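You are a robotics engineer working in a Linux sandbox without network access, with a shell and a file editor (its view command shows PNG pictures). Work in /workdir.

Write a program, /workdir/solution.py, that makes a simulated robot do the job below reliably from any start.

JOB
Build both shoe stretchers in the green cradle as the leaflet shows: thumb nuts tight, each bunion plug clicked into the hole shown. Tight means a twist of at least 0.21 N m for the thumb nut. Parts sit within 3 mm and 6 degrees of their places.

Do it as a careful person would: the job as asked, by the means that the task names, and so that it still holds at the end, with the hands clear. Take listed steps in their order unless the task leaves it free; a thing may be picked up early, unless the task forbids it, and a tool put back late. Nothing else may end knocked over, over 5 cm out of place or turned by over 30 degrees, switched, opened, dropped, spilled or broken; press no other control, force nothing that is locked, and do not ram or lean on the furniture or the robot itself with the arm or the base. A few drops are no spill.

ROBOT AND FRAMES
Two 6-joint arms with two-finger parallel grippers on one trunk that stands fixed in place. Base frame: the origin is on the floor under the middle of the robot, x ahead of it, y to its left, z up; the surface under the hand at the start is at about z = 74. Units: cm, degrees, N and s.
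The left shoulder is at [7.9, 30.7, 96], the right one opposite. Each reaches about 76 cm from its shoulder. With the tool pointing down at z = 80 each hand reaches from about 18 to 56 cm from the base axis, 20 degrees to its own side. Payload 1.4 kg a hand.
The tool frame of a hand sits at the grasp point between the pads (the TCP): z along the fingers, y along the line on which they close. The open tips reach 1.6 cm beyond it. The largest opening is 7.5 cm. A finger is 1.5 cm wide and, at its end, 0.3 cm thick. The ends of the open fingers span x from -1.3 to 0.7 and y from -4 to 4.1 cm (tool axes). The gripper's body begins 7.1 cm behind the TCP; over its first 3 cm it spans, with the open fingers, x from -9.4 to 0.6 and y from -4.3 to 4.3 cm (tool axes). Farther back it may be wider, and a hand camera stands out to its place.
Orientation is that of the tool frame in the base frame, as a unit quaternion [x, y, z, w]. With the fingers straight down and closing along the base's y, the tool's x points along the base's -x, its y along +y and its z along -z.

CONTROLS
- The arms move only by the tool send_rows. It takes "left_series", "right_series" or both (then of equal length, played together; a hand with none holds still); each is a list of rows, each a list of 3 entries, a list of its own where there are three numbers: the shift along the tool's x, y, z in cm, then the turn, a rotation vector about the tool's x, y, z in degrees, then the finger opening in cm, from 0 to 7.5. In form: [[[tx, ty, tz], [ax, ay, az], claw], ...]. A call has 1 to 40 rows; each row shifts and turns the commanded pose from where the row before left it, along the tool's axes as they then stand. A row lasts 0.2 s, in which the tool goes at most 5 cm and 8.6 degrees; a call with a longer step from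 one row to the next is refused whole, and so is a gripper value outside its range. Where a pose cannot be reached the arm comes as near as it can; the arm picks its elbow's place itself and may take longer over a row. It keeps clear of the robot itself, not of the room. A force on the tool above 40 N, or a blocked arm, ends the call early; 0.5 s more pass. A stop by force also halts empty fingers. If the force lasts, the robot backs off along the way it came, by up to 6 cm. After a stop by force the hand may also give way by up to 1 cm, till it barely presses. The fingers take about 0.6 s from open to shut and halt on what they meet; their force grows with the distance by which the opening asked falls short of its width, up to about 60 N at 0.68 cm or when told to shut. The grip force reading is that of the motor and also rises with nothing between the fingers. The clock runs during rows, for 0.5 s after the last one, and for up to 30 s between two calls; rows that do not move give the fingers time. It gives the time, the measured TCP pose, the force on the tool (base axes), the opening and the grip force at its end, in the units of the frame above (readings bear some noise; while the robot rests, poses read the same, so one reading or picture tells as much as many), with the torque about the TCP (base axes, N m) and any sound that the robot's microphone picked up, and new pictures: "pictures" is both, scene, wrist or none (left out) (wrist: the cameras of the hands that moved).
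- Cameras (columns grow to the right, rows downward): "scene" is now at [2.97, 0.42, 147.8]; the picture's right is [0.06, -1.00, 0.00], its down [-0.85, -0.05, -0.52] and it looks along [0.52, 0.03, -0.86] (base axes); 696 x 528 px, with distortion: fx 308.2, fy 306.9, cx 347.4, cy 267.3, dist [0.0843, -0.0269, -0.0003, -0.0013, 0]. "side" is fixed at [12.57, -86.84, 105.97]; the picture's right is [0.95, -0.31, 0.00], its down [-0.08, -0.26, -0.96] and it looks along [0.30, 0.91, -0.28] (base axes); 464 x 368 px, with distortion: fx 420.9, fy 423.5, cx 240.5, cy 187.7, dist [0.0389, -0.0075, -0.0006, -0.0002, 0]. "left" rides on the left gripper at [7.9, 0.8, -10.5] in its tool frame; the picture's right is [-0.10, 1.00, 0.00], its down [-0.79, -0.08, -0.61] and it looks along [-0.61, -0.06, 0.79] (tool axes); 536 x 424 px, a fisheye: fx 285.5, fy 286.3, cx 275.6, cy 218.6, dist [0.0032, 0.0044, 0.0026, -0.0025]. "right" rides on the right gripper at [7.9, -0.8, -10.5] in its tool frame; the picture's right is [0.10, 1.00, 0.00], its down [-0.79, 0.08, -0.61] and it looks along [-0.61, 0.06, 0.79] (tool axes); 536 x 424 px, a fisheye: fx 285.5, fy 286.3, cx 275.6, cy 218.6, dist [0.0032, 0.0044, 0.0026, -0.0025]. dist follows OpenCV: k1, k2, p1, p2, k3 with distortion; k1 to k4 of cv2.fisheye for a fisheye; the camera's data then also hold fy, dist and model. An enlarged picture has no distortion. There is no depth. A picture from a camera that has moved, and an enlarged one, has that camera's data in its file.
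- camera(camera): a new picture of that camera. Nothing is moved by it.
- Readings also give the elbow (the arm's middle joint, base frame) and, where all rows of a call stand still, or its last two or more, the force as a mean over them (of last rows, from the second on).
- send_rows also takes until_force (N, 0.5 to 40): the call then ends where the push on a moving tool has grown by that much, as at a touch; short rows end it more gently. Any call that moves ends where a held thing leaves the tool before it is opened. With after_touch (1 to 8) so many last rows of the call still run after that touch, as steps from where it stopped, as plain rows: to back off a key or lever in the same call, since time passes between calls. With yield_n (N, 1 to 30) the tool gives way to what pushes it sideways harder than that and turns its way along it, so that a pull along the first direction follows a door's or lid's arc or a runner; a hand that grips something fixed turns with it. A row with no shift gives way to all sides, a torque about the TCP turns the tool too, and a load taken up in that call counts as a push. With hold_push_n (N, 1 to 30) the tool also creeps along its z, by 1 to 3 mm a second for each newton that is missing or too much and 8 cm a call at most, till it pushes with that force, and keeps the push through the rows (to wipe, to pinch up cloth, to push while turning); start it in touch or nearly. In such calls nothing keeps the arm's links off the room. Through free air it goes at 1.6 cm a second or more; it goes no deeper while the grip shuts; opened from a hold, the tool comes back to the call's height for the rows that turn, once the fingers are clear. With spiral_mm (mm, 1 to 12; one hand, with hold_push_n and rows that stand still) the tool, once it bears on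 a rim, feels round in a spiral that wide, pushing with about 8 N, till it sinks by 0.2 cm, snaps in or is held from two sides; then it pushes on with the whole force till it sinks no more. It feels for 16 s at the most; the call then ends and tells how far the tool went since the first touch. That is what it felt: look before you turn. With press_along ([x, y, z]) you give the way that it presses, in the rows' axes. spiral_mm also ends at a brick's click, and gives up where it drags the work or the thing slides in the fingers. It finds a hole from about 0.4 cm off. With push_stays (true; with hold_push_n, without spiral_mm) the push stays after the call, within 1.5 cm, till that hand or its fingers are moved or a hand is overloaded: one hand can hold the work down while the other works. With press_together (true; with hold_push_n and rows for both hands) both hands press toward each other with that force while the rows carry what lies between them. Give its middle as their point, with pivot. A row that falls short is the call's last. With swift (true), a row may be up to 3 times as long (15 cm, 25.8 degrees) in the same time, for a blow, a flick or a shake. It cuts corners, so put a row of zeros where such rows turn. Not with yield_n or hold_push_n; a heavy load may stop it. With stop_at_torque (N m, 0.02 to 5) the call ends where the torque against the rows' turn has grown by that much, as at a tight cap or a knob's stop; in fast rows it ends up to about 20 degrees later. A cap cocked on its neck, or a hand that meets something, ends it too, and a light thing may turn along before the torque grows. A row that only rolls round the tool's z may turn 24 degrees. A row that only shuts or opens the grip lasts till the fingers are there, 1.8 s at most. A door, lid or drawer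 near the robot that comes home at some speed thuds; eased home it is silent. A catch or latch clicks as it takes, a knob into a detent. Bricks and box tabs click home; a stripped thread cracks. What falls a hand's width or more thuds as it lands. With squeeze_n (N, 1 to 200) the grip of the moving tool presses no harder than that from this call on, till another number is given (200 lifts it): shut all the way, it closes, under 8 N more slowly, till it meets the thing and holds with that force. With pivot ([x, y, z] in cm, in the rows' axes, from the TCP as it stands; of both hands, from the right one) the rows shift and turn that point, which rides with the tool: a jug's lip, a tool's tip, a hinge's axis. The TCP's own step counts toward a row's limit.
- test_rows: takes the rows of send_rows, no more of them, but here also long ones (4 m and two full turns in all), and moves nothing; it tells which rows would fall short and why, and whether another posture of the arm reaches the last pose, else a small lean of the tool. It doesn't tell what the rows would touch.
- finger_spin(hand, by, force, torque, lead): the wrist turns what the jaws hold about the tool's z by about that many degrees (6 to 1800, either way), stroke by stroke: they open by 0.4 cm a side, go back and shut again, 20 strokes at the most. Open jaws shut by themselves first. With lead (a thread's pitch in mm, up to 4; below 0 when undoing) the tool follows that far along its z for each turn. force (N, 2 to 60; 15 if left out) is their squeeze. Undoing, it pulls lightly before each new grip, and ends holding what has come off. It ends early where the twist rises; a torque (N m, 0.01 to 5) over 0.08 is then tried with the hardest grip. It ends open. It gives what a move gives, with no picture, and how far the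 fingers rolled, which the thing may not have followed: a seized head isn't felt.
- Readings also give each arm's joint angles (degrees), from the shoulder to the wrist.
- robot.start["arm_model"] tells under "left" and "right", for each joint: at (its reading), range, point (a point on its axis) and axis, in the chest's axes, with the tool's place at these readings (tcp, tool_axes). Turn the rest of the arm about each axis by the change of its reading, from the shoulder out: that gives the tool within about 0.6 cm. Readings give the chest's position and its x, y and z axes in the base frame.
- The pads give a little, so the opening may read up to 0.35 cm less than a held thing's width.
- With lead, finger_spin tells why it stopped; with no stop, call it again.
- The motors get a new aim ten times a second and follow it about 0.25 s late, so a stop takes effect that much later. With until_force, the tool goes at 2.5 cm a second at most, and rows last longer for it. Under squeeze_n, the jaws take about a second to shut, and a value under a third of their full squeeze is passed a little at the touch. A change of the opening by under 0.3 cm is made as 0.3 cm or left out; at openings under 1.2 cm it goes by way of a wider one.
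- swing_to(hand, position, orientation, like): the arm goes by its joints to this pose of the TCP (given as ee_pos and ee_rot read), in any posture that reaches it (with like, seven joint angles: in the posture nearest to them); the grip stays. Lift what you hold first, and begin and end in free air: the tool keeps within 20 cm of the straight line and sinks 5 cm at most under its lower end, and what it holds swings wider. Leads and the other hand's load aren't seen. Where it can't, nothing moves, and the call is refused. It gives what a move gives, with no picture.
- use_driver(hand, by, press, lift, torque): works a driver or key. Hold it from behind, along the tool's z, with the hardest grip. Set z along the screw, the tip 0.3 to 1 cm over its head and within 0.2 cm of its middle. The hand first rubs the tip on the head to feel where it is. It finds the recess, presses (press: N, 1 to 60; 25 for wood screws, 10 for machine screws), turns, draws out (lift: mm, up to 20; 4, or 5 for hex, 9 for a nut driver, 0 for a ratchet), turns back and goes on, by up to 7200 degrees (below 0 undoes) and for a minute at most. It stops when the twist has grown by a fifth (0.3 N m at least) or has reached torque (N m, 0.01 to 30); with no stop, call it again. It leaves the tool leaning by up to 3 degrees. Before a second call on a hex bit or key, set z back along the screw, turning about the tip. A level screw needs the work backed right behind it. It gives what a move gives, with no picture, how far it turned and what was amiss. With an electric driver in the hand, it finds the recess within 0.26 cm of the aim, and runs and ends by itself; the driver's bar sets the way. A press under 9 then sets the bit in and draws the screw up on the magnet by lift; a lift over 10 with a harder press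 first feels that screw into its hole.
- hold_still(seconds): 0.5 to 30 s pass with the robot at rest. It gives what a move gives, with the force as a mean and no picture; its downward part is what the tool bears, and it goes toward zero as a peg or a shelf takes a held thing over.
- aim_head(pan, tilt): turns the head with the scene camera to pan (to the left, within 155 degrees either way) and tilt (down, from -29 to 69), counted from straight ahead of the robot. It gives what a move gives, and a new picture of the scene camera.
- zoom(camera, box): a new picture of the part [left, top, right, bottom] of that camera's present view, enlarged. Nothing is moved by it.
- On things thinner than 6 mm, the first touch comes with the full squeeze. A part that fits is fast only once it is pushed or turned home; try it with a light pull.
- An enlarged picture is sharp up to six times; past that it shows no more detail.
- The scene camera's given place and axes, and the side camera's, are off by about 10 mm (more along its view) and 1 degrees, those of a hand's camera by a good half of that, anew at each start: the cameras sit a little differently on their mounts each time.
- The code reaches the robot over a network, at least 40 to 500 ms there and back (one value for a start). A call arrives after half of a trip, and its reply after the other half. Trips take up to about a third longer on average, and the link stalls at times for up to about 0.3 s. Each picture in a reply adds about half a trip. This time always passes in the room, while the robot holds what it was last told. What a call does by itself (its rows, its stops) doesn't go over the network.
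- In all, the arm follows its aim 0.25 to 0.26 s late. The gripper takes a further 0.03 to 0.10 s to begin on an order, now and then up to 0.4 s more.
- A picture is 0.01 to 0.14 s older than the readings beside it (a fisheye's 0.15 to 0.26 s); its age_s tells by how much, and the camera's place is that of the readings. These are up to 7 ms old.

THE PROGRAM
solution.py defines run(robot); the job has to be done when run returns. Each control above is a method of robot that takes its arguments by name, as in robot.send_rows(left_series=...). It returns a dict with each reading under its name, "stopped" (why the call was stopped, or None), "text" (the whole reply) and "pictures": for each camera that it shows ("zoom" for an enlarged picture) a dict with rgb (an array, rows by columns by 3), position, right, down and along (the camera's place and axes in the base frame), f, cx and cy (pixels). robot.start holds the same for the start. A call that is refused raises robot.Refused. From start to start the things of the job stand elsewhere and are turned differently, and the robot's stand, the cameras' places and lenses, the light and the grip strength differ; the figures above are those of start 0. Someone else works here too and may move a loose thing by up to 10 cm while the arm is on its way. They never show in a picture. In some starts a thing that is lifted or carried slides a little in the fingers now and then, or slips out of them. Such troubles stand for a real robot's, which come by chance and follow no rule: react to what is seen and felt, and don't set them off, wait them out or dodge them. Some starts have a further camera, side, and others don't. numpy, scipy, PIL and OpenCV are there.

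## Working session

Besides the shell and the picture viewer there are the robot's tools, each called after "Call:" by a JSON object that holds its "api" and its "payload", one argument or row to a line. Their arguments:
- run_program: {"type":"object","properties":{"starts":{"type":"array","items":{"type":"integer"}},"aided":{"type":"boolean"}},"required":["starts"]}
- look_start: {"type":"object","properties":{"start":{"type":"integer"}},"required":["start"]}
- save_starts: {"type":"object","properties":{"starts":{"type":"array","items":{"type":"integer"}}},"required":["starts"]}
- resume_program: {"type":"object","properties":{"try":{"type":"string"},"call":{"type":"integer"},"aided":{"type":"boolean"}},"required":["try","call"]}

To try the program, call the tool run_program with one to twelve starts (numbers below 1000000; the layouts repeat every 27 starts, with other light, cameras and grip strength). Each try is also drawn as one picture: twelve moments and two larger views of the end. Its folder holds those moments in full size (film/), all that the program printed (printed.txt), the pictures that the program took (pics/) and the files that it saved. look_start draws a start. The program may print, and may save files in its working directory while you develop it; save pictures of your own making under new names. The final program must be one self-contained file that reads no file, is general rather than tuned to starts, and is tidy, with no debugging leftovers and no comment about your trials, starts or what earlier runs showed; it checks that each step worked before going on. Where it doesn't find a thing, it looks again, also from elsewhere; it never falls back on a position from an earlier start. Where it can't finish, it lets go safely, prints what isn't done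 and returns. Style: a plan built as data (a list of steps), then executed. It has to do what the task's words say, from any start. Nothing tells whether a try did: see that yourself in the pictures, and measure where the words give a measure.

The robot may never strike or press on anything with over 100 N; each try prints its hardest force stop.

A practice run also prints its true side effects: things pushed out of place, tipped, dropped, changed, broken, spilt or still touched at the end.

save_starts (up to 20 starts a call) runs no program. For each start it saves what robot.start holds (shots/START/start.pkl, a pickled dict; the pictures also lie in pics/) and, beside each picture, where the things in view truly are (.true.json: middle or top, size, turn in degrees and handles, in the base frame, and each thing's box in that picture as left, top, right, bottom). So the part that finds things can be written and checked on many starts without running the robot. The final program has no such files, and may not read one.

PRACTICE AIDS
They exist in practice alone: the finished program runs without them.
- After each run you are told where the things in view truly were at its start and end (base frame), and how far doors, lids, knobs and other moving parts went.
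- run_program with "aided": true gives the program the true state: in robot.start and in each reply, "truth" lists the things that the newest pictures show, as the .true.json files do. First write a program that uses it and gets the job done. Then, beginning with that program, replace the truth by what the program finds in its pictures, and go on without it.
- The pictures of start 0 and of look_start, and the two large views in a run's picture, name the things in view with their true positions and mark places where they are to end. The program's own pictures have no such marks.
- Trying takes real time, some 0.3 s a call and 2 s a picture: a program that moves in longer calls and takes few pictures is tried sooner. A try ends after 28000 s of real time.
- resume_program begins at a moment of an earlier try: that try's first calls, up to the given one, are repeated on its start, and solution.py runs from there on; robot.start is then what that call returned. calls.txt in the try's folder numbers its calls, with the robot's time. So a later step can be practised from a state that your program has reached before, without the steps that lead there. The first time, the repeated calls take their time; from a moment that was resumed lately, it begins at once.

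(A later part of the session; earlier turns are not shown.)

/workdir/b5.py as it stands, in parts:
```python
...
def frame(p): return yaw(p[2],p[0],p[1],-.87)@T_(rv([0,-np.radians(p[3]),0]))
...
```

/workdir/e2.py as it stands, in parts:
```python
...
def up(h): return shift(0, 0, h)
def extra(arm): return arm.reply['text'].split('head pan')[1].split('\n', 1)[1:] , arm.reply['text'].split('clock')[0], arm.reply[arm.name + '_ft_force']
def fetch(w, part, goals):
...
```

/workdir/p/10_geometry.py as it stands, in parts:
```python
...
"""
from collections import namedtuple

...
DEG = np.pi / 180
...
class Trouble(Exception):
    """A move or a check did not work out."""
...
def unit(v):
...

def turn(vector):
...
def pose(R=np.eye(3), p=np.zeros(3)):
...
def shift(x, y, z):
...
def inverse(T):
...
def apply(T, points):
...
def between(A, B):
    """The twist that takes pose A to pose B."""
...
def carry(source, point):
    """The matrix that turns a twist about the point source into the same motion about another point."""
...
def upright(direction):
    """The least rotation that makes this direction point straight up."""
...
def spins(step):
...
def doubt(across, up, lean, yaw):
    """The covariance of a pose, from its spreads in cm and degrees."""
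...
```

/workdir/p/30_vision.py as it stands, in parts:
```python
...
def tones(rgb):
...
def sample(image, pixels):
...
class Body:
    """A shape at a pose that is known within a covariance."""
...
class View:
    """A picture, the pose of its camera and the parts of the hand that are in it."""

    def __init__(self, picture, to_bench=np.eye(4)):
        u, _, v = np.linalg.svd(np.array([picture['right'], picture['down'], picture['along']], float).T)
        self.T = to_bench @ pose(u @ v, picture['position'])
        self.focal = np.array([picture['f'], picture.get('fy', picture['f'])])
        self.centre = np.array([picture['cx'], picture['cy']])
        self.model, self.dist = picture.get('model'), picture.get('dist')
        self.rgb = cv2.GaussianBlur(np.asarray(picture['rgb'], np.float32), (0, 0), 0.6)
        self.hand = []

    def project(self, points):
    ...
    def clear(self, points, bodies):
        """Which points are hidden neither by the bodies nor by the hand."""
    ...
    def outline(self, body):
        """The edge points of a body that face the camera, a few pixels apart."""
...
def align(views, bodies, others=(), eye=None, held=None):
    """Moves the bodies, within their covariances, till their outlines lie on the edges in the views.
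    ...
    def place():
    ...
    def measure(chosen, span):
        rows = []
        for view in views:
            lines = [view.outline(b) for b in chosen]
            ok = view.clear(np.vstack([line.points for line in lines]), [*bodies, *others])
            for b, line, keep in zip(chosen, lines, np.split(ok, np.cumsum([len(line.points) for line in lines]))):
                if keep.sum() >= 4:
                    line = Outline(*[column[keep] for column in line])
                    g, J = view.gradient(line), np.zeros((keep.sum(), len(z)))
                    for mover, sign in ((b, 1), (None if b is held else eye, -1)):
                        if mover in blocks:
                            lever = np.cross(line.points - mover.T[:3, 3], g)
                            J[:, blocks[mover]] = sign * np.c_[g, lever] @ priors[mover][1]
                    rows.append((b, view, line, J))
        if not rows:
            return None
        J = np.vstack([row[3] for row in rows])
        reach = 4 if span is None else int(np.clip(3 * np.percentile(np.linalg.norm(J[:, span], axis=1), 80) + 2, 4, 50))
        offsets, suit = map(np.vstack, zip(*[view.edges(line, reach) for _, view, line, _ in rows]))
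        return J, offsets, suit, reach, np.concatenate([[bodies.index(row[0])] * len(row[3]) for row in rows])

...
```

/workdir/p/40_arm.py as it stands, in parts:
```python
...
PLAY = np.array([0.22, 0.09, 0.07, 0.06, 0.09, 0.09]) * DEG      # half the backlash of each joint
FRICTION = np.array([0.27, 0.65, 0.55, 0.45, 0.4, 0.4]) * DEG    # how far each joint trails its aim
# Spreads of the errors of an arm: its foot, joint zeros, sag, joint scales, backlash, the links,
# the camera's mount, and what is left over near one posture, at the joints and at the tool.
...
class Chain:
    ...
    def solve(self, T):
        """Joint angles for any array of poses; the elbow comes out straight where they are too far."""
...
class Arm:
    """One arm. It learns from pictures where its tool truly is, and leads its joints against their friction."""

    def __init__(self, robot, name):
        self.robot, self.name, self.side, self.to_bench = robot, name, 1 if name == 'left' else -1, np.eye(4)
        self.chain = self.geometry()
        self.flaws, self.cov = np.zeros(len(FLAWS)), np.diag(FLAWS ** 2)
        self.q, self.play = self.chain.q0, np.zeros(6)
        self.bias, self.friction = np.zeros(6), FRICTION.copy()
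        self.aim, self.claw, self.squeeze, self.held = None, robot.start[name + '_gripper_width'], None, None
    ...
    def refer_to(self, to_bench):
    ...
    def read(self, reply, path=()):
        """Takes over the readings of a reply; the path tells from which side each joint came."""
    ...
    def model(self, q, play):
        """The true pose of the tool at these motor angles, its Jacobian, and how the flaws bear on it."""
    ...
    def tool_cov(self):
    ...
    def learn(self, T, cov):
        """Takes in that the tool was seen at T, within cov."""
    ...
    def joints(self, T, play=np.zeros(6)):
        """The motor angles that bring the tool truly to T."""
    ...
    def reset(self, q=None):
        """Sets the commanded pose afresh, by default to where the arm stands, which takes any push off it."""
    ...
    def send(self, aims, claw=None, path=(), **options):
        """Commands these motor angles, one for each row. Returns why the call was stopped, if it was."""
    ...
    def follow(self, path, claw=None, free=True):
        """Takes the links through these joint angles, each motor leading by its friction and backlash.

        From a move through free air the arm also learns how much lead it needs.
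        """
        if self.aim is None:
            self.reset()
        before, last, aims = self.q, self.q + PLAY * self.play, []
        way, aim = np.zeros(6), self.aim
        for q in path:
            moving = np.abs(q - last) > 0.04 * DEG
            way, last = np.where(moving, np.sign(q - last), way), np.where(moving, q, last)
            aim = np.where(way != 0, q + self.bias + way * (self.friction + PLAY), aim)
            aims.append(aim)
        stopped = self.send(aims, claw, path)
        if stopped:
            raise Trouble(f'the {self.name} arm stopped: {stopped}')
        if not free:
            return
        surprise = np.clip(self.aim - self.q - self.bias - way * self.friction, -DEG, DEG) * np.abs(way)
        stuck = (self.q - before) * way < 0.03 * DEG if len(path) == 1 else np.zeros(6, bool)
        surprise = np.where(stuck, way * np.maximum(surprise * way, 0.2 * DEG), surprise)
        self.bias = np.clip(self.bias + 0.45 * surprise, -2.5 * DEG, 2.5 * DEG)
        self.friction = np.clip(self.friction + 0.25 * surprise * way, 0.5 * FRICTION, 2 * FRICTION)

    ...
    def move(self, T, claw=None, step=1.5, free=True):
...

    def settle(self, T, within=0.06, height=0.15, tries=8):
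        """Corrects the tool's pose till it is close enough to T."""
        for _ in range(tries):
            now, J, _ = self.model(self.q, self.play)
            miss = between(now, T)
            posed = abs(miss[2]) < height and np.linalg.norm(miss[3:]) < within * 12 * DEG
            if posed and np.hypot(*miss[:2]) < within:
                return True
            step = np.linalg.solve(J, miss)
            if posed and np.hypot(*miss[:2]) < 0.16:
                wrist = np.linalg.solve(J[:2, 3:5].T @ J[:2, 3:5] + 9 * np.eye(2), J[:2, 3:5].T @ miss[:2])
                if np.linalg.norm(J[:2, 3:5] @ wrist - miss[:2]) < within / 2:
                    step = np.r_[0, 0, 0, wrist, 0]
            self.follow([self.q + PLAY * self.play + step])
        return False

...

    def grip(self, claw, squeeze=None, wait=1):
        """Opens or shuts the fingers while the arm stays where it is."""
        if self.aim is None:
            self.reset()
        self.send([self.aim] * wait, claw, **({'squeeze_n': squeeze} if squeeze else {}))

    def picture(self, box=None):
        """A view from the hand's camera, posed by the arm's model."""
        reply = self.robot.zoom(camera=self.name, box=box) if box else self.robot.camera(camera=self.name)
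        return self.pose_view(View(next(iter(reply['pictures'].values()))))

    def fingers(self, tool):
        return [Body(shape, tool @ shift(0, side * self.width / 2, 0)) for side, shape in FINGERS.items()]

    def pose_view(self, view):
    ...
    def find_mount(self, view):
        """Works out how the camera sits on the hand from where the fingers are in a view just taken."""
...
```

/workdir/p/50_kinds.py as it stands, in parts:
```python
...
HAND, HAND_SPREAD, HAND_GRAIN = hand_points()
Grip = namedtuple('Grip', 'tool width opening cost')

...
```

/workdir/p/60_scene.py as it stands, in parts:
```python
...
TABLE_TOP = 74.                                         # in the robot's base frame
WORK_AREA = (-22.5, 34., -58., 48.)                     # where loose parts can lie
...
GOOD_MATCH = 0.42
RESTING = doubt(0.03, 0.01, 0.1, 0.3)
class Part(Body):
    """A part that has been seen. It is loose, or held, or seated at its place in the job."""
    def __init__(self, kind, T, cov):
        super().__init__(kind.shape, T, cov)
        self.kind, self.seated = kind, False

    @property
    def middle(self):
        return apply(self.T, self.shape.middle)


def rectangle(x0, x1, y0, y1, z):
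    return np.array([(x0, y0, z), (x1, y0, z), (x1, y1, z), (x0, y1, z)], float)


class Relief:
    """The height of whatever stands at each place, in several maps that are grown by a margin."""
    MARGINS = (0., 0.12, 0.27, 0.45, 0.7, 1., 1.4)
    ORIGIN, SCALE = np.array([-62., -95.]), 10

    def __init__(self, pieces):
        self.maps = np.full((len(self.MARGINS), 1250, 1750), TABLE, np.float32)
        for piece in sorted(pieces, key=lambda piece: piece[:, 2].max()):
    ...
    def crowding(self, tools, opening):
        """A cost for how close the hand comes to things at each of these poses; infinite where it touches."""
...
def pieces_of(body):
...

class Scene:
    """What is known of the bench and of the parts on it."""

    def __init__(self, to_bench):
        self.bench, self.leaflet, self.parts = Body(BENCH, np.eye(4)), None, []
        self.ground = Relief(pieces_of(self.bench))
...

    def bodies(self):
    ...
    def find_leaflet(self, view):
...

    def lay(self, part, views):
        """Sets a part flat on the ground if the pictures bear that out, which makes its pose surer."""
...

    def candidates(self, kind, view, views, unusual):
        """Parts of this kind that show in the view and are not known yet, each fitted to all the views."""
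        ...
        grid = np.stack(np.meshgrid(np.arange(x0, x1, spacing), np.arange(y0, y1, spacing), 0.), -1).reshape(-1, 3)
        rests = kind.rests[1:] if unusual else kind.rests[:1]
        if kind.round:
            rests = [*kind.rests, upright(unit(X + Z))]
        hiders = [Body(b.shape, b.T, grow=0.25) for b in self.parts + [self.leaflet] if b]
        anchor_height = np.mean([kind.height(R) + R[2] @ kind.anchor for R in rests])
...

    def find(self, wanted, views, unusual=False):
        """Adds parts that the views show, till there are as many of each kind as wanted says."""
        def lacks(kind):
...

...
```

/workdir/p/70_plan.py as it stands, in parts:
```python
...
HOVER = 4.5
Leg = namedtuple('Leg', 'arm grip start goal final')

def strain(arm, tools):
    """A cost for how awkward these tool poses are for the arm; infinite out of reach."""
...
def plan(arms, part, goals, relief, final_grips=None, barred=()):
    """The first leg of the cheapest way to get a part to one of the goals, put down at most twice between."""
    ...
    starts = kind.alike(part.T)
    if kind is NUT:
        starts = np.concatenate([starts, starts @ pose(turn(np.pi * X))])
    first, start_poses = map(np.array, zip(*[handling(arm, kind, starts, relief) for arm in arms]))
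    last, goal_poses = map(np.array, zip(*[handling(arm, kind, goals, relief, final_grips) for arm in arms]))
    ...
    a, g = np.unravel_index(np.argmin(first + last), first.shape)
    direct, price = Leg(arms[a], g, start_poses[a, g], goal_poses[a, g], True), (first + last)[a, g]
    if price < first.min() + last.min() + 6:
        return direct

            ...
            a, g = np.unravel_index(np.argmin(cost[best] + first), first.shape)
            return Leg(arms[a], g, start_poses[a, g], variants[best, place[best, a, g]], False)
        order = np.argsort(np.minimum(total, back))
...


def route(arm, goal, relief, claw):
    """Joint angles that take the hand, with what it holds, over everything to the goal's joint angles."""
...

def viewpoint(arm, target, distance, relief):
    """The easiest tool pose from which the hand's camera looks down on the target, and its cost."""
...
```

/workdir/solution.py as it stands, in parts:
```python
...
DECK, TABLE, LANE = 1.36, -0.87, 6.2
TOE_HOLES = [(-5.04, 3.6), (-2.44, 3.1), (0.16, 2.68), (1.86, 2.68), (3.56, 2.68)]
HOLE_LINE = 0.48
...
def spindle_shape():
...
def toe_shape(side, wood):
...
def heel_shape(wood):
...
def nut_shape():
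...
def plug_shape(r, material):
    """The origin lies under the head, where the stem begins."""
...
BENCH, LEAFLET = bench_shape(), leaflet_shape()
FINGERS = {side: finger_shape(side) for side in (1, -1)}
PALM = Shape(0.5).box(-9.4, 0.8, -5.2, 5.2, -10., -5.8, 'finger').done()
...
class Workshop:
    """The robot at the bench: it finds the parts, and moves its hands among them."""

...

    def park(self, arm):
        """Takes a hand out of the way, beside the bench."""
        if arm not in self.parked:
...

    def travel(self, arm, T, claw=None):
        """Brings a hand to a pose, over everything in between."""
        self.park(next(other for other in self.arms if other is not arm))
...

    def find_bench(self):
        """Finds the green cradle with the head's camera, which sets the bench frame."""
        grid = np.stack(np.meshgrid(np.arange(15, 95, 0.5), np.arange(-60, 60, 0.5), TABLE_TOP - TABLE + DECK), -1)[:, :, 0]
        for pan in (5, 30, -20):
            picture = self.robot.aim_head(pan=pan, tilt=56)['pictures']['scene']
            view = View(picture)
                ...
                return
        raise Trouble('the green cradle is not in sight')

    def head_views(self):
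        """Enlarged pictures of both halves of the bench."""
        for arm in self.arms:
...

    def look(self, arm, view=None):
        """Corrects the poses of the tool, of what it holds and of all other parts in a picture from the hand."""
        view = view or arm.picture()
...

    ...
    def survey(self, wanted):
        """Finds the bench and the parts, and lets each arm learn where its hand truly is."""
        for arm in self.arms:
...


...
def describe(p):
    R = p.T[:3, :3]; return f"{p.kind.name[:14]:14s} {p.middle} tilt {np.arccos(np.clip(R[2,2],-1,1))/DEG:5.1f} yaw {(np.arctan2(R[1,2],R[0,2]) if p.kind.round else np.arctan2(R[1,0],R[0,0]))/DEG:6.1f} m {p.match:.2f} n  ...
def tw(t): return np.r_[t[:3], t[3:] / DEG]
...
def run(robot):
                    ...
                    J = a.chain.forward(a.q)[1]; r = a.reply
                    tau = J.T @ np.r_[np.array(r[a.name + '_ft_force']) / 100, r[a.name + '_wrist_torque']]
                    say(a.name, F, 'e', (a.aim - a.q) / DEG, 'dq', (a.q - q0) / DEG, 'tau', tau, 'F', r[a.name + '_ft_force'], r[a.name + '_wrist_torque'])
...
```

```bash
cd /workdir; python3 - <<'E'
def sub(f,old,new,cnt=1):
    s=open(f).read(); assert old in s,(f,old); open(f,'w').write(s.replace(old,new,cnt))
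def cut(f,a,b,new):
    s=open(f).read(); i=s.index(a); j=s.index(b,i) if b else len(s); open(f,'w').write(s[:i]+new+s[j:])

# ---- vision: scaled views
sub('p/30_vision.py',"def __init__(self, picture, to_bench=np.eye(4)):","def __init__(self, picture, to_bench=np.eye(4), scale=1.):")
cut('p/30_vision.py',"        self.focal = np.array([picture['f']","        self.hand = []","""        self.focal = np.array([picture['f'], picture.get('fy', picture['f'])]) * scale
        self.centre = (np.array([picture['cx'], picture['cy']]) + 0.5) * scale - 0.5
        self.model, self.dist = picture.get('model'), picture.get('dist')
        rgb = cv2.resize(np.asarray(picture['rgb'], np.float32), None, fx=scale, fy=scale, interpolation=cv2.INTER_AREA)
        self.rgb = cv2.GaussianBlur(rgb, (0, 0), 0.6)
""")

# ---- arm
sub('p/40_arm.py',"# Spreads of the errors","""SCATTER = np.array([0.08, 0.15, 0.2, 0.18, 0.13, 0.11]) * DEG    # how far off it ends a small move
STIFFNESS = np.array([8000, 8000, 8000, 1000, 1000, 1000])       # N cm for each radian
# Spreads of the errors""")
sub('p/40_arm.py',"""        stopped = self.send(aims, claw, path)
""","""        stopped = self.send([*aims, aim], claw, path)
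""")
sub('p/40_arm.py',"np.clip(self.bias + 0.45 * surprise","np.clip(self.bias + 0.35 * surprise")
cut('p/40_arm.py',"    def settle(","    def grip(",'''    def settle(self, T, seats, height, within=0.06, tries=7):
        """Holds the hand so far over T that sinking brings the seats, points in the tool frame, exactly there.

        Each joint that moves adds its own scatter, so only those are moved that are worth it.
        """
        subsets = [np.flatnonzero([k >> j & 1 for j in range(6)]) for k in range(1, 64)]
        for _ in range(tries):
            now, J, _ = self.model(self.q, self.play)
            maps = [carry(now[:3, 3], seat)[:3] for seat in apply(now, seats)]
            rise = np.mean(maps, 0)[2]
            landed = np.eye(6) - np.outer(J[:, 1], rise) / (rise @ J[:, 1])
            W = np.vstack([*[m[:2] @ landed / (within * len(maps) ** 0.5) for m in maps],
                           landed[3:] / ([[1.5], [1.5], [6]] * np.array(DEG)), rise / 0.2])
            miss, A = W @ between(now, T), W @ J
            miss[-1] += height / 0.2
            if miss @ miss < 1.3:
                return
            noise, options = (A ** 2).sum(0) * SCATTER ** 2, []
            for some in subsets:
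                step = np.zeros(6)
                step[some] = np.linalg.solve(A[:, some].T @ A[:, some] + np.eye(len(some)) / (4 * DEG) ** 2, A[:, some].T @ miss)
                step[np.abs(step) < 0.045 * DEG] = 0
                if step.any():
                    options.append((((miss - A @ step) ** 2).sum() + 0.6 * noise[step != 0].sum(), step))
            if options:
                self.follow([self.q + PLAY * self.play + min(options, key=lambda option: option[0])[1]])

    def sink(self, depth, point):
        """Lowers a point of the tool frame by turning the shoulder alone, so that no other joint adds its scatter."""
        now, J, _ = self.model(self.q, self.play)
        rate = carry(now[:3, 3], apply(now, point))[2] @ J[:, 1]
        steps = np.linspace(0, -depth / rate, int(depth / 0.2) + 2)[1:]
        self.follow([self.q + PLAY * self.play + step * np.eye(6)[1] for step in steps], free=False)

    def push(self, force, point):
        """Bears straight down for a moment at a point of the tool frame. Tells whether something clicked.

        Each motor leads by just the torque that this takes, so that the hand neither slides nor turns.
        """
        if self.aim is None:
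            self.reset()
        now, J, _ = self.model(self.q, self.play)
        lead = -force * carry(now[:3, 3], apply(now, point))[2] @ J / STIFFNESS
        self.send([self.aim + share * lead for share in (0.15, 0.3, 0.5, 0.7, 0.85, 1, 1, 1, 0.7, 0.4, 0.15, 0, 0)])
        return 'click' in self.reply['text']

    def seek(self, force, width):
        """Presses down and feels round in a spiral of this width in mm, till what it holds drops in."""
        if self.aim is None:
            self.reset()
        self.send([self.aim] * 10, hold_push_n=force, spiral_mm=width, press_along=(-self.tool()[2, :3]).tolist())
        return 'click' in self.reply['text']

''')
cut('p/40_arm.py',"    def picture(","    def fingers(",'''    def picture(self, box=None):
        """A view from the hand's camera, posed by the arm's model."""
        if box:
            return self.pose_view(View(self.robot.zoom(camera=self.name, box=box)['pictures']['zoom'], scale=0.5))
        return self.pose_view(View(self.robot.camera(camera=self.name)['pictures'][self.name]))

''')

# ---- kinds
cut('p/50_kinds.py',"Grip = namedtuple",None,'''Grip = namedtuple('Grip', 'tool middle width opening cost')


class Kind:
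    """One sort of part: its shape and colour, and how it can lie, be held and be put in.

    rests: the part's directions that can point up, the usual one first; stages: those to put it down on.
    holds: middle of the grip, closing axis, width, finger clearance and cost. The fingers may come from
    any side around the closing axis. seats: the points that must meet their counterparts; gap: how high
    over its place the part stays if they miss. A round part is the same all round its z axis.
    """

    def __init__(self, name, shape, colour, rests, stages, holds, squeeze, seats, gap, anchor=None, round=False):
        self.name, self.shape, self.colour, self.squeeze, self.round = name, shape, colour, squeeze, round
        self.seats, self.gap = np.array(seats, float), gap
        self.rests, self.stages = [[upright(unit(np.array(up, float))) for up in ups] for ups in (rests, stages)]
        self.anchor = shape.middle if anchor is None else np.array(anchor)
        self.hull = shape.points[np.unique(np.round(shape.points / 0.8), axis=0, return_index=True)[1]]
        self.grips = []
        for middle, axis, width, room, cost in holds:
            y = np.array(axis, float)
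            start = unit(np.cross(np.cross(y, -Z), y)) if abs(y[2]) < 0.9 else X
            for sign in (1,) if round and abs(y[2]) < 0.9 else (1, -1):
                for z in turn(np.arange(0, 360, 5 if round else 10)[:, None] * DEG * y) @ start:
                    for pad, shallow in (((0.15, 0, 1.15), 0.4), ((0., 0, 0.7), 0.)):
                        tool = pose(np.c_[np.cross(sign * y, z), sign * y, z], middle) @ pose(p=-np.array(pad))
                        if shape.distance(apply(tool, (HAND + HAND_SPREAD * width)[HAND_GRAIN == 2])).min() > 0.4:
                            self.grips.append(Grip(tool, np.array(middle), width, min(width + 2 * room, 7.5), cost + shallow))
        self.tools = np.array([g.tool for g in self.grips])

    def height(self, R):
        """How high the part's origin is over flat ground when it is turned by R."""
        return -(self.shape.corners @ R[2]).min()

    def alike(self, T, step=15):
        """All poses that cannot be told from T; a round part's first one has its y axis level."""
        if not self.round:
            return T[None]
        level = T @ pose(turn(np.arctan2(T[2, 1], T[2, 0]) * Z))
        return level @ pose(spins(step))

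    def nearest(self, T, U):
        """Of the poses that cannot be told from T, the one that is turned most like U."""
        M = T[:3, :3].T @ U[:3, :3]
        return T @ pose(turn(np.arctan2(M[1, 0] - M[0, 1], M[0, 0] + M[1, 1]) * Z)) if self.round else T


def tilts(*degrees):
    return [(np.sin(a * DEG), 0, np.cos(a * DEG)) for a in degrees]


def toe_kind(side, wood):
    holds = [((x, -0.015 * side, 1.3), Y, 3.57, 0.45, cost) for x, cost in ((0., 0.), (1.2, 0.5))]
    holds.append(((0.2, -0.4 * side, 1.34), Z, 2.68, 0.7, 2.))
    return Kind(f"{'left' if side > 0 else 'right'} {wood} toe half", toe_shape(side, wood), wood,
                [Z, Y, -Y, (-0.1, 0, -1)], [Z, side * Y], holds, 40,
                [(TOE_HOLES[i][0], -HOLE_LINE * side, 0) for i in (1, 3)], 3.29)


def heel_kind(wood):
    holds = [((0.8, 0, 1.4), Y, 5.39, 0.8, 0.), ((0.05, 0, 1.4), X, 6.3, 0.6, 1.), ((0.9, 0, 1.4), Z, 2.8, 0.7, 2.)]
    return Kind(f'{wood} heel block', heel_shape(wood), wood, [Z, -Z, Y, -Y, -X], [Z, Y, -Y, -X], holds, 40,
                [(0, 0, 0), (2.1, 0, 0)], 4.25)


def plug_kind(name, r, colour, rests):
    holds = [((0, 0, 0.5), Y, 2 * r, 0.55, 0.), ((0, 0, 0.8), Y, 2 * r, 0.55, 0.2), ((0, 0, 0.3), Z, 2.2, 0.6, 3.)]
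    return Kind(name, plug_shape(r, colour), colour, rests, [X], holds, 25, [(0, 0, -0.8)], 0.8, (0, 0, 0.62), round=True)


SPINDLE = Kind('spindle', spindle_shape(), 'black', [Z, (0, 1, 0.3), (0, -1, 0.3), (0.14, 0, -1)], [Z],
               [((x, 0, 1.36), Y, 0.66, 1., cost) for x, cost in ((-1., 0.), (-3., 1.5), (1., 1.5))], 60,
               [(-8.45, 0, 0), (8., 0, 0)], 0.55, (-14, 0, 1.36))
TOES = {(wood, side): toe_kind(side, wood) for wood in ('beech', 'cedar') for side in (1, -1)}
HEELS = {wood: heel_kind(wood) for wood in ('beech', 'cedar')}
NUT = Kind('thumb nut', nut_shape(), 'brass', tilts(0, 41, 90, 180), [Z, X],
           [((0, 0, 0.2), Y, 2.78, 0.6, 0.), ((0, 0, 0), Z, 1.8, 0.6, 2.)], 30, [(0, 0, -0.9)], 1.45, (0, 0, 0.27), round=True)
SMALL_PLUG = plug_kind('small bunion plug', 0.8, 'blue', tilts(90, 0, 52, 152, 180))
LARGE_PLUG = plug_kind('large bunion plug', 1.15, 'black', tilts(0, 39, 90, 160, 180))
''')

# ---- scene
sub('p/60_scene.py',"class Scene:",'''def silhouette_test(view, middle):
    """Learns the colours of a round part and its surroundings. Gives a test of how much of it a body covers."""
    patch = np.stack(np.meshgrid(*[np.linspace(-2.3, 2.3, 47)] * 2), -1)
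    centre, scale = view.project(middle), view.focal[0] / np.linalg.norm(middle - view.T[:3, 3])
    F, r = tones(sample(view.rgb, centre + patch * scale)) * (1, 1, 0.45), np.linalg.norm(patch, axis=-1)
    own, other = [np.sort(np.linalg.norm(F[:, :, None] - F[where][::3], axis=-1), -1)[..., :4].mean(-1)
                  for where in (r < 0.55, r > 2.)]
    likeness = np.clip(2 * (other - own) / (other + own + 0.02), -1, 1)

    def cover(body):
        mask = np.zeros((188, 188), np.uint8)
        for piece in pieces_of(body):
            corners = (view.project(piece) - centre) / scale * 40 + 93.5
            cv2.fillConvexPoly(mask, cv2.convexHull(np.round(corners * 8).astype(np.int32)), 255, shift=3)
        return (cv2.resize(mask, (47, 47), interpolation=cv2.INTER_AREA) * likeness).sum() / 25500
    return cover


class Scene:''')
cut('p/60_scene.py',"    def lay(","    def candidates(",'''    def others(self, part):
        return [body for body in self.bodies() if body is not part]

    def lay(self, part, views):
        """Sets a part flat on the ground if the pictures bear that out, which makes its pose surer."""
        kind, R = part.kind, part.T[:3, :3]
        if kind.round:
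            return self.orient(part, views)
        up = max((rest[2] for rest in kind.rests), key=lambda up: up @ R[2])
        flat = upright(R @ up) @ R
        floor = self.ground.height(part.middle)
        trial = Part(kind, pose(flat, part.middle - flat @ kind.shape.middle), doubt(0.1, 0.01, 0.2, 4))
        trial.T[2, 3] = floor + kind.height(flat)
        corners = apply(trial.T, kind.hull)
        if (R @ up)[2] > np.cos(25 * DEG) and (corners[:, 2] - self.ground.height(corners)).min() > -0.3:
            align(views, [trial], self.others(part))
            if trial.match > part.match - 0.025:
                part.T, part.cov, part.match = trial.T, trial.cov, trial.match

    def orient(self, part, views):
        """Works out which way a round part points, trying how it can rest on the ground or lean on something."""
        kind, middle, others = part.kind, apply(part.T, part.kind.anchor), self.others(part)
        ring = middle + rectangle(-0.7, 0.7, -0.7, 0.7, 0.2)
        views = [view for view in views if view.inside(view.project(ring)).all() and view.clear(ring, others[1:]).all()]
        views = sorted(views, key=lambda view: np.linalg.norm(middle - view.T[:3, 3]) / view.focal[0])[:3]
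        tests, ranked = [silhouette_test(view, middle) for view in views], []

        def cover(body):
            return np.mean([test(body) for test in tests])

        leaning = [upright(np.array(up)) for up in tilts(20, 55, 90, 125, 160)]
        for k, rest in enumerate(kind.rests + leaning if views else []):
            resting, trials = k < len(kind.rests), []
            for R in spins(360 if abs(rest[2, 2]) > 0.999 else 30) @ rest:
                T = pose(R, middle - R @ kind.anchor)
                corners = apply(T, kind.shape.corners)
                drop = (corners[:, 2] - self.ground.height(corners)).min() * resting
                if abs(drop) < 0.6:
                    trials.append(Part(kind, shift(0, 0, -drop) @ T, doubt(0.2, 0.02, 1, 15) if resting else doubt(0.2, 0.2, 12, 12)))
            for trial in sorted(trials, key=cover)[-2:]:
                align(views, [trial], others)
                ranked.append((trial.match + 0.4 * cover(trial) + 0.1 * resting + 0.04 * (k == 0), trial))
        if ranked:
            best = max(ranked, key=lambda item: item[0])[1]
            part.T, part.cov, part.match, part.shown = best.T, best.cov, best.match, best.shown

''')
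sub('p/60_scene.py',"""        rests = kind.rests[1:] if unusual else kind.rests[:1]
        if kind.round:
            rests = [*kind.rests, upright(unit(X + Z))]
""","""        rests = kind.rests if kind.round else kind.rests[1:] if unusual else kind.rests[:1]
""")

# ---- plan
sub('p/70_plan.py',"'arm grip start goal final'","'arm grip start goal final price'")
sub('p/70_plan.py',"""    if kind is NUT:
        starts = np.concatenate([starts, starts @ pose(turn(np.pi * X))])
""","")
sub('p/70_plan.py',"""    direct, price = Leg(arms[a], g, start_poses[a, g], goal_poses[a, g], True), (first + last)[a, g]
""","""    price = (first + last)[a, g]
    direct = Leg(arms[a], g, start_poses[a, g], goal_poses[a, g], True, price)
""")
sub('p/70_plan.py',"variants[best, place[best, a, g]], False)","variants[best, place[best, a, g]], False, total[best])")
cut('p/70_plan.py',"def viewpoint(",None,'''def viewpoint(arm, target, distance, relief, slant=0, earlier=()):
    """The easiest tool pose, and its cost, from which the hand's camera sees the target at about this slant.

    It keeps away from the lines of sight of earlier views.
    """
    R = (spins(15)[:, None] @ turn(np.arange(-30, 50, 10)[:, None] * DEG * -Y) @ np.diag([-1., 1, -1])).reshape(-1, 3, 3)
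    sight = arm.camera[:3, :3] @ unit(np.array([0, -0.2, 1]))
    tools, rays = pose(R, target - R @ (arm.camera[:3, 3] + distance * sight)), R @ sight
    cost = strain(arm, tools) + relief.crowding(shift(0, 0, -2) @ tools, 7.5)
    cost += ((np.arccos(-rays[:, 2]) / DEG - slant) / (15 if slant else 33)) ** 2
    for view in earlier:
        cost += 10 * np.exp(5 * (rays @ unit(target - view.T[:3, 3]) - 1))
    way = target + rays[:, None] * np.arange(-8, -1.9, 0.5)[:, None]
    cost += 10 * (way[..., 2] < relief.height(way, 3)).any(1)
    return tools[np.argmin(cost)], cost.min()
''')
E
cat > p/80_job.py <<'E'


# ---------------------------------------------------------------------------------- looking

class Workshop:
    """The robot at the bench: it finds the parts, and moves its hands among them."""

    def __init__(self, robot, wanted):
        self.robot, self.wanted, self.arms = robot, wanted, [Arm(robot, 'left'), Arm(robot, 'right')]
        self.scene, self.head, self.parked = None, None, set()

    def park(self, arm):
        """Takes a hand out of the way, beside the bench."""
        if arm not in self.parked:
            goal = arm.chain.solve(arm.to_bench @ pose(np.diag([-1., 1, -1]), (24, 54 * arm.side, 98)))
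            if self.scene:
                arm.follow(route(arm, goal, self.scene.relief(arm.held), arm.claw))
            else:
                arm.follow(np.linspace(arm.q, goal, 12)[1:])
            self.parked.add(arm)

    def travel(self, arm, T, claw=None):
        """Brings a hand to a pose, over everything in between."""
        self.park(next(other for other in self.arms if other is not arm))
        self.parked.discard(arm)
        claw = arm.claw if claw is None else claw
        arm.follow(route(arm, arm.joints(T), self.scene.relief(arm.held), arm.width if arm.held else claw), claw)

    def find_bench(self):
        """Finds the green cradle with the head's camera, which sets the bench frame."""
        grid = np.stack(np.meshgrid(np.arange(15, 95, 0.5), np.arange(-60, 60, 0.5), TABLE_TOP - TABLE + DECK), -1)[:, :, 0]
        for pan in (5, 30, -20):
            picture = self.robot.aim_head(pan=pan, tilt=56)['pictures']['scene']
            view = View(picture)
            pixels = view.project(grid)
            F, inside = sample(tones(view.rgb), pixels), view.inside(pixels)
            red, yellow, _ = np.moveaxis(F - np.median(F[inside], 0), 2, 0)
            green = cv2.morphologyEx(((red < -0.17) & (yellow > -0.2) & inside).astype(np.uint8), cv2.MORPH_OPEN, np.ones((5, 5)))
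            _, labels = cv2.connectedComponents(green)
            spots = grid[labels == 1 + np.argmax(np.bincount(labels.ravel(), minlength=2)[1:])]
            if not 550 < len(spots) / 4 < 950:
                continue
            middle, _, angle = cv2.minAreaRect(spots[:, :2].astype(np.float32))
            to_bench = inverse(pose(turn(((angle + 45) % 90 - 45) * DEG * Z), (*middle, TABLE_TOP - TABLE)))
            view, bench = View(picture, to_bench), Body(BENCH, np.eye(4))
            align([view], [bench], eye=Body(None, view.T, doubt(1.2, 1.2, 1, 1.5)))
            if bench.match > 0.3:
                self.scene, self.head = Scene(to_bench), view
                self.scene.find_leaflet(view)
                for arm in self.arms:
                    arm.refer_to(to_bench)
                return
        raise Trouble('the green cradle is not in sight')

    def head_views(self):
        """Enlarged pictures of both halves of the bench."""
        for arm in self.arms:
            self.park(arm)
        (x0, x1, y0, y1), views = WORK_AREA, []
        for area in ((x0, x1, -3, y1), (x0, x1, y0, 3)):
            box = self.head.box(rectangle(*area, 0))
            views.append(View(self.robot.zoom(camera='scene', box=box)['pictures']['zoom']))
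            views[-1].T = self.head.T
        align([self.head, *views], [self.scene.bench], self.scene.parts, Body(None, self.head.T, doubt(0.4, 0.4, 0.4, 0.4)))
        return views

    def look(self, arm, view=None):
        """Corrects the poses of the tool, of what it holds and of all other parts in a picture from the hand."""
        view = view or arm.picture()
        eye, held = Body(None, arm.tool(), arm.tool_cov()), arm.held
        if held:
            held.T, held.cov = eye.T @ held.grasp, held.play(eye.T, 0.08, 1.5)
        shown = [part for part in self.scene.parts if view.inside(view.project(apply(part.T, part.kind.hull))).any()]
        for part in self.scene.parts:
            part.match, part.shown = 0., 0
        for part in shown:
            part.cov = part.cov + RESTING
        align([view], [self.scene.bench, *shown], [self.scene.leaflet], eye, held)
        arm.learn(eye.T, eye.cov)
        if held:
            slid = Part(held.kind, held.T, held.play(eye.T, 0.4, 6))
            align([view], [slid], self.scene.others(held))
            if slid.match > held.match + 0.07:
                held.T, held.match = slid.T, slid.match
                held.grasp = held.kind.nearest(inverse(eye.T) @ slid.T, held.grasp)
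            held.in_hand = held.kind.nearest(inverse(eye.T) @ held.T, held.grasp)
        return view

    def view_of(self, target, distance, slant=0, earlier=(), arms=None, claw=7.5):
        """Takes the better placed hand to where its camera sees the target. Returns that arm, if there is one."""
        relief, target = self.scene.relief(), np.array(target, float)
        options = [(*viewpoint(arm, target, distance, relief, slant, earlier), arm) for arm in arms or self.arms]
        T, cost, arm = min(options, key=lambda option: option[1] + 1.5 * (option[2] in self.parked))
        if np.isfinite(cost):
            self.travel(arm, T, claw)
            return arm

    def survey(self):
        """Finds the bench and the parts, and lets each arm learn where its hand truly is."""
        for arm in self.arms:
            self.park(arm)
        self.find_bench()
        views = self.head_views()
        self.scene.find(self.wanted, views)
        for arm in self.arms:
            for x, y, distance, claw in ((-3, 16, 34, 7.5), (6, 32, 30, 2.), (-8, 36, 28, 4.)):
                if self.view_of((x, y * arm.side, 0), distance, arms=[arm], claw=claw):
                    view = arm.picture()
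                    arm.find_mount(view)
                    views.append(self.look(arm, view))
        self.scene.find(self.wanted, views)

    def search(self, kind):
        """Looks over the whole bench anew, and then from close by, till no part of this kind is missing."""
        views = self.head_views()
        self.scene.forget(views)
        if kind not in self.scene.find(self.wanted, views):
            return
        for unusual in (False, True):
            for x, y in ((0, -36), (0, 34), (12, 18), (12, -18), (-10, -18), (-10, 18), (0, 0), (20, -40), (20, 36)):
                if kind not in self.scene.find(self.wanted, views, unusual, views[-1:] if len(views) > 2 else views):
                    return
                arm = self.view_of((x, y, 0), 28, 30 * unusual)
                if arm:
                    views.append(self.look(arm))
            views = views[:2]

    def examine(self, part):
        """Looks closely at a round part from two sides to learn which way it points."""
        views = []
        for _ in range(2):
            middle = apply(part.T, part.kind.anchor)
            arm = self.view_of(middle, 19, 50, views)
            if arm:
                part.cov = doubt(0.2, 0.15, 5, 5)
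                view = self.look(arm)
                self.confirm(part)
                views.append(arm.picture(view.box(middle + rectangle(-2, 2, -2, 2, 0))))
        self.scene.orient(part, views)
        return views

    def confirm(self, part):
        """Gives a part up for lost if the last picture does not show it where it was."""
        if part.shown and part.match < 0.8 * GOOD_MATCH:
            self.scene.parts.remove(part)
            raise Trouble(f'the {part.kind.name} is not where it was')
E
python3 - <<'E'
def sub(f,old,new,cnt=1):
    s=open(f).read(); assert old in s,(f,old); open(f,'w').write(s.replace(old,new,cnt))
f='/workdir/p/60_scene.py'
sub(f,'''        self.kind, self.seated = kind, False
''','''        self.kind, self.seated, self.barred = kind, False, []
        self.grip = self.grasp = self.in_hand = None
''')
sub(f,'''        return apply(self.T, self.shape.middle)
''','''        return apply(self.T, self.shape.middle)

    def take_up(self, tool, grip):
        """Notes how the part comes to sit in the hand, whose pads centre and square it as they shut."""
        T = self.kind.nearest(inverse(tool) @ self.T, inverse(grip.tool))
        R = turn(np.cross(T[:3, :3] @ grip.tool[:3, 1], Y)) @ T[:3, :3]
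        self.grip = grip
        self.grasp = self.in_hand = pose(R, apply(T, grip.middle) * (1, 0, 1) - R @ grip.middle)

    def play(self, tool, slide, twist):
        """The covariance of the held part's pose, if it can slide and twist so much between the pads."""
        A = carry(apply(self.T, self.grip.middle), self.T[:3, 3]) @ np.kron(np.eye(2), tool[:3, :3])
        return A @ np.diag(np.r_[slide, 0.05, slide, twist * DEG * np.array([0.6, 1, 0.6])] ** 2) @ A.T
''')
sub(f,'''    def find(self, wanted, views, unusual=False):
        """Adds parts that the views show, till there are as many of each kind as wanted says."""''','''    def forget(self, views):
        """Strikes out the loose parts that are no longer where they were."""
        for part in [part for part in self.parts if not part.seated]:
            trial = Part(part.kind, part.T, doubt(0.15, 0.1, 1, 1))
            align(views, [trial], self.others(part))
            if trial.shown > 10 and trial.match < 0.8 * GOOD_MATCH:
                self.parts.remove(part)

    def find(self, wanted, views, unusual=False, fresh=None):
        """Adds parts that the fresh views show, till there are as many of each kind as wanted says."""''')
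sub(f,"        for view in views:\n            for colour","        for view in fresh or views:\n            for colour")
E
cat > p/90_build.py <<'E'


# ---------------------------------------------------------------------------------- building

Step = namedtuple('Step', 'name kind base place fixing')
TIGHT = 0.32            # N m, with a margin over what is asked
FINGERTIPS = np.array([0.2, 0, 1.6])


class Builder(Workshop):
    """Carries out steps, each of which brings one part to its place and fixes it there."""

    def __init__(self, robot, steps):
        super().__init__(robot, Counter(step.kind for step in steps))
        self.placed, self.done = {}, set()

    def goal(self, step):
        return self.placed[step.base].T @ step.place if step.base else step.place

    def offsets(self, step, part):
        """How far the part's seats are from their places: the most sideways and the most upward."""
        miss = apply(part.T, part.kind.seats) - apply(self.goal(step), part.kind.seats)
        return np.hypot(miss[:, 0], miss[:, 1]).max(), miss[:, 2].max()

    def choose(self, step):
        """The loose part that is best for this step, looked for anew if need be."""
        def loose():
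            return [part for part in self.scene.parts if part.kind is step.kind and not part.seated]

        def price(part):
            try:
                return self.leg(step, part).price
            except Trouble:
                return np.inf

        if sum(part.kind is step.kind for part in self.scene.parts) < self.wanted[step.kind]:
            self.search(step.kind)
        if not loose():
            raise Trouble(f'found no {step.kind.name}')
        return min(loose(), key=price) if len(loose()) > 1 else loose()[0]

    def leg(self, step, part):
        return plan(self.arms, part, step.kind.alike(self.goal(step)), self.scene.relief(part), barred=part.barred)

    def pick(self, part, leg):
        """Takes a part up, after looking at it from right above."""
        arm, kind, grip = leg.arm, part.kind, part.kind.grips[leg.grip]

        def over(height):
            return shift(0, 0, height) @ kind.nearest(part.T, leg.start) @ grip.tool

        self.travel(arm, over(HOVER), grip.opening)
        for height in (2.2, 0):
            part.cov = part.cov + doubt(0.1, 0.02, 0.4, 1.5)
            self.look(arm)
            self.confirm(part)
            arm.move(over(height), step=0.8, free=height > 0)
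        self.look(arm)
        if np.linalg.norm(between(arm.tool(), over(0))[:3]) > 0.15:
            arm.move(over(0), free=False)
        part.take_up(arm.tool(), grip)
        arm.grip(0, kind.squeeze, 6)
        arm.held = part
        if not grip.width - 0.45 < arm.width < grip.width + 0.3:
            part.barred.append((self.arms.index(arm), leg.grip))
            self.let_go(arm)
            raise Trouble(f'the fingers missed the {kind.name}')
        arm.move(shift(0, 0, HOVER) @ arm.tool(), free=False)
        self.look(arm)

    def let_go(self, arm):
        """Opens the fingers, lifts the hand and looks at how the part has come to rest."""
        part = arm.held
        part.T = arm.tool() @ part.in_hand
        arm.grip(part.grip.opening, wait=3)
        arm.held = None
        arm.move(shift(0, 0, HOVER) @ arm.tool(), free=False)
        part.cov = doubt(0.2, 0.2, 3, 3)
        return self.look(arm)

    def put_down(self, arm, goal):
        """Sets the held part down on free ground."""
        part = arm.held
        self.travel(arm, shift(0, 0, 2.5) @ goal @ inverse(part.in_hand))
        self.look(arm)
        arm.move(shift(0, 0, -0.15) @ goal @ inverse(part.in_hand), step=0.5, free=False)
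        view = self.let_go(arm)
        part.barred = []
        self.confirm(part)
        self.scene.lay(part, [view])

    def insert(self, step, arm, planned):
        """Lowers the held part onto its seats, trying afresh until they engage."""
        part, kind = arm.held, step.kind

        def over(height):
            return shift(0, 0, height) @ kind.nearest(self.goal(step), planned) @ inverse(part.in_hand)

        def engaged():
            for body in self.placed.values():
                body.cov = body.cov + doubt(0.06, 0.01, 0.1, 0.4)
            self.look(arm)
            aside, up = self.offsets(step, part)
            return up < kind.gap - 0.25 and aside < 0.3

        self.travel(arm, over(kind.gap + 2))
        for attempt in range(6):
            self.look(arm)
            arm.move(over(kind.gap + 0.45), step=0.6)
            for _ in range(2):
                self.look(arm)
                seats = apply(part.in_hand, kind.seats)
                arm.settle(over(kind.gap), seats, 0.4)
            height = (apply(arm.tool(), seats) - apply(self.goal(step), kind.seats))[:, 2].mean()
            arm.sink(height - kind.gap + 0.75, seats.mean(0))
            if engaged():
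                break
            if kind is not SPINDLE and attempt % 2:
                arm.seek(9, 3)
                arm.reset()
                if engaged():
                    break
            arm.move(shift(0, 0, 1) @ arm.tool(), step=0.5, free=False)
        else:
            raise Trouble(f'the {kind.name} does not go in')
        if not step.fixing and kind.gap > 1:
            arm.move(over(-0.1), step=0.5, free=False)
        arm.push(4, seats.mean(0))
E
cat >> p/90_build.py <<'E'

    def do(self, step):
        for _ in range(6):
            part = self.choose(step)
            if part.kind.round:
                self.examine(part)
            leg = self.leg(step, part)
            self.pick(part, leg)
            if leg.final:
                self.insert(step, leg.arm, leg.goal)
                self.finish(step, leg.arm)
                return
            self.put_down(leg.arm, leg.goal)

    def finish(self, step, arm):
        part = arm.held
        self.let_go(arm)
        part.seated, self.placed[step.name] = True, part


def leaflet_steps():
    """The job as the leaflet shows it, in its order. Each place is given in the frame of the part under it."""
    lanes = {'beech': LANE, 'cedar': -LANE}
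    steps = [Step(f'{wood} spindle', SPINDLE, None, shift(0, y, DECK), None) for wood, y in lanes.items()]
    steps += [Step(kind.name, kind, f'{wood} spindle', shift(8.64, 2.6 * side, 0.52), None) for (wood, side), kind in TOES.items()]
    steps += [Step(kind.name, kind, f'{wood} spindle', shift(-9.4, 0, 2.1), None) for wood, kind in HEELS.items()]
    steps += [Step(f'{wood} thumb nut', NUT, f'{wood} spindle', shift(-9.4, 0, 5.8), 'screw') for wood in lanes]
    for kind, wood, side, hole in ((SMALL_PLUG, 'beech', 1, 4), (SMALL_PLUG, 'cedar', 1, 4), (SMALL_PLUG, 'beech', -1, 0),
                                   (SMALL_PLUG, 'cedar', -1, 0), (LARGE_PLUG, 'beech', 1, 2), (LARGE_PLUG, 'cedar', -1, 2),
                                   (LARGE_PLUG, 'cedar', 1, 0)):
        toe, (x, z) = TOES[wood, side].name, TOE_HOLES[hole]
        steps.append(Step(f'{kind.name} in the {toe}', kind, toe, shift(x, -HOLE_LINE * side, z), 'click'))
    return steps
E
sed -i 's/^from collections import namedtuple/from collections import Counter, namedtuple/' p/10_geometry.py
cat > hook.py <<'E'


# ======================= development hook
import pickle, time, os, traceback, io
np.set_printoptions(precision=2, suppress=True, linewidth=200)
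LOG = []; BASE = [0]
DEVF = open('dev.txt', 'w')
def say(*a):
    print(f'[{BASE[0] + len(LOG)}]', *a, file=DEVF, flush=True)
USUAL = ('clock', 'left', 'right', 'chest', 'head pan', 'taken', 'stopped in')
class Rec:
    def __init__(self, robot):
        self._r, self.start, self.Refused = robot, robot.start, robot.Refused
    def __getattr__(self, name):
        f = getattr(self._r, name)
        def call(**k):
            try:
                r = f(**k)
            except self.Refused as e:
                LOG.append((name, k, ('refused', str(e)))); say('REFUSED', name, e); raise
            LOG.append((name, k, slim(r)))
            if r.get('stopped'): say('stopped', name, r['stopped'])
            if name not in ('camera', 'zoom', 'aim_head'):
                odd = [l for l in r['text'].split('\n') if l and (not l.startswith(USUAL) or 'sound' in l)]
                if odd: say('TEXT', name, ' | '.join(odd)[:400])
            return r
        return call
def slim(r):
    if not isinstance(r, dict): return r
    r = dict(r)
    r['pictures'] = {n: {**p, 'rgb': cv2.imencode('.png', np.asarray(p['rgb']))[1]} for n, p in (r.get('pictures') or {}).items()}
    return r
def dump(robot):
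    pickle.dump((slim(robot.start), LOG), open('log.pkl', 'wb'))
def overlay(view, bodies, sc=1, label=''):
    im = cv2.resize(np.clip(view.rgb, 0, 255).astype(np.uint8)[..., ::-1], None, fx=sc, fy=sc, interpolation=cv2.INTER_CUBIC)
    for b in [*bodies, *view.hand[:2]]:
        l = view.outline(b); ok = view.clear(l.points, bodies) if b in bodies else np.ones(len(l.points), bool)
        for p, m in zip(np.round((l.pixels[ok] + .5) * sc - .5).astype(int), l.materials[ok]): im[p[1], p[0]] = (0, 0, 255) if m != 'crease' else (255, 255, 0)
    cv2.putText(im, label, (3, 14), 0, .45, (0, 255, 255), 1); return im
def describe(p):
    R = p.T[:3, :3]; return f"{p.kind.name[:14]:14s} {p.middle} tilt {np.arccos(np.clip(R[2,2],-1,1))/DEG:5.1f} yaw {(np.arctan2(R[1,2],R[0,2]) if p.kind.round else np.arctan2(R[1,0],R[0,0]))/DEG:6.1f} m {p.match:.2f} n {p.shown}"
def tw(t): return np.r_[t[:3], t[3:] / DEG]
def now(): return BASE[0] + len(LOG)
def wrap(cls, name):
    def deco(g):
        f = getattr(cls, name); setattr(cls, name, lambda self, *a, **k: g(f, self, *a, **k))
    return deco
def keep(name, im):
    os.makedirs('v', exist_ok=True); cv2.imwrite(f'v/{name}.jpg', im, [1, 92])
CUR = {}
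@wrap(Workshop, 'look')
def _(f, self, arm, view=None):
    before = arm.tool(); view = f(self, arm, view); h = arm.held
    extra = f'held m {h.match:.2f}/{h.shown} vs grasp {tw(between(h.grasp, h.in_hand))}' if h else ''
    if h and CUR.get('insert'): extra += f" miss {tw(between(h.kind.nearest(self.goal(CUR['step']), h.T), h.T))}"
    say('  look', arm.name[0], 'corr', tw(between(before, arm.tool())), f'b {self.scene.bench.match:.2f}/{self.scene.bench.shown}', extra)
    keep(f'{now():04d}', overlay(view, self.scene.bodies(), 1.5, str(now())))
    return view
@wrap(Workshop, 'survey')
def _(f, self):
    t = time.time(); f(self); say('survey', round(time.time() - t), 's; origin', inverse(self.arms[0].to_bench)[:3, 3])
    for p in self.scene.parts: say('  ', describe(p))
@wrap(Workshop, 'search')
def _(f, self, kind):
    old = list(self.scene.parts); t = time.time(); f(self, kind); say('SEARCH', kind.name, round(time.time() - t), 's')
    for p in old:
        if p not in self.scene.parts: say('   gone', describe(p))
    for p in self.scene.parts:
        if p not in old: say('   new', describe(p))
@wrap(Workshop, 'examine')
def _(f, self, part):
    views = f(self, part); say('examined', describe(part))
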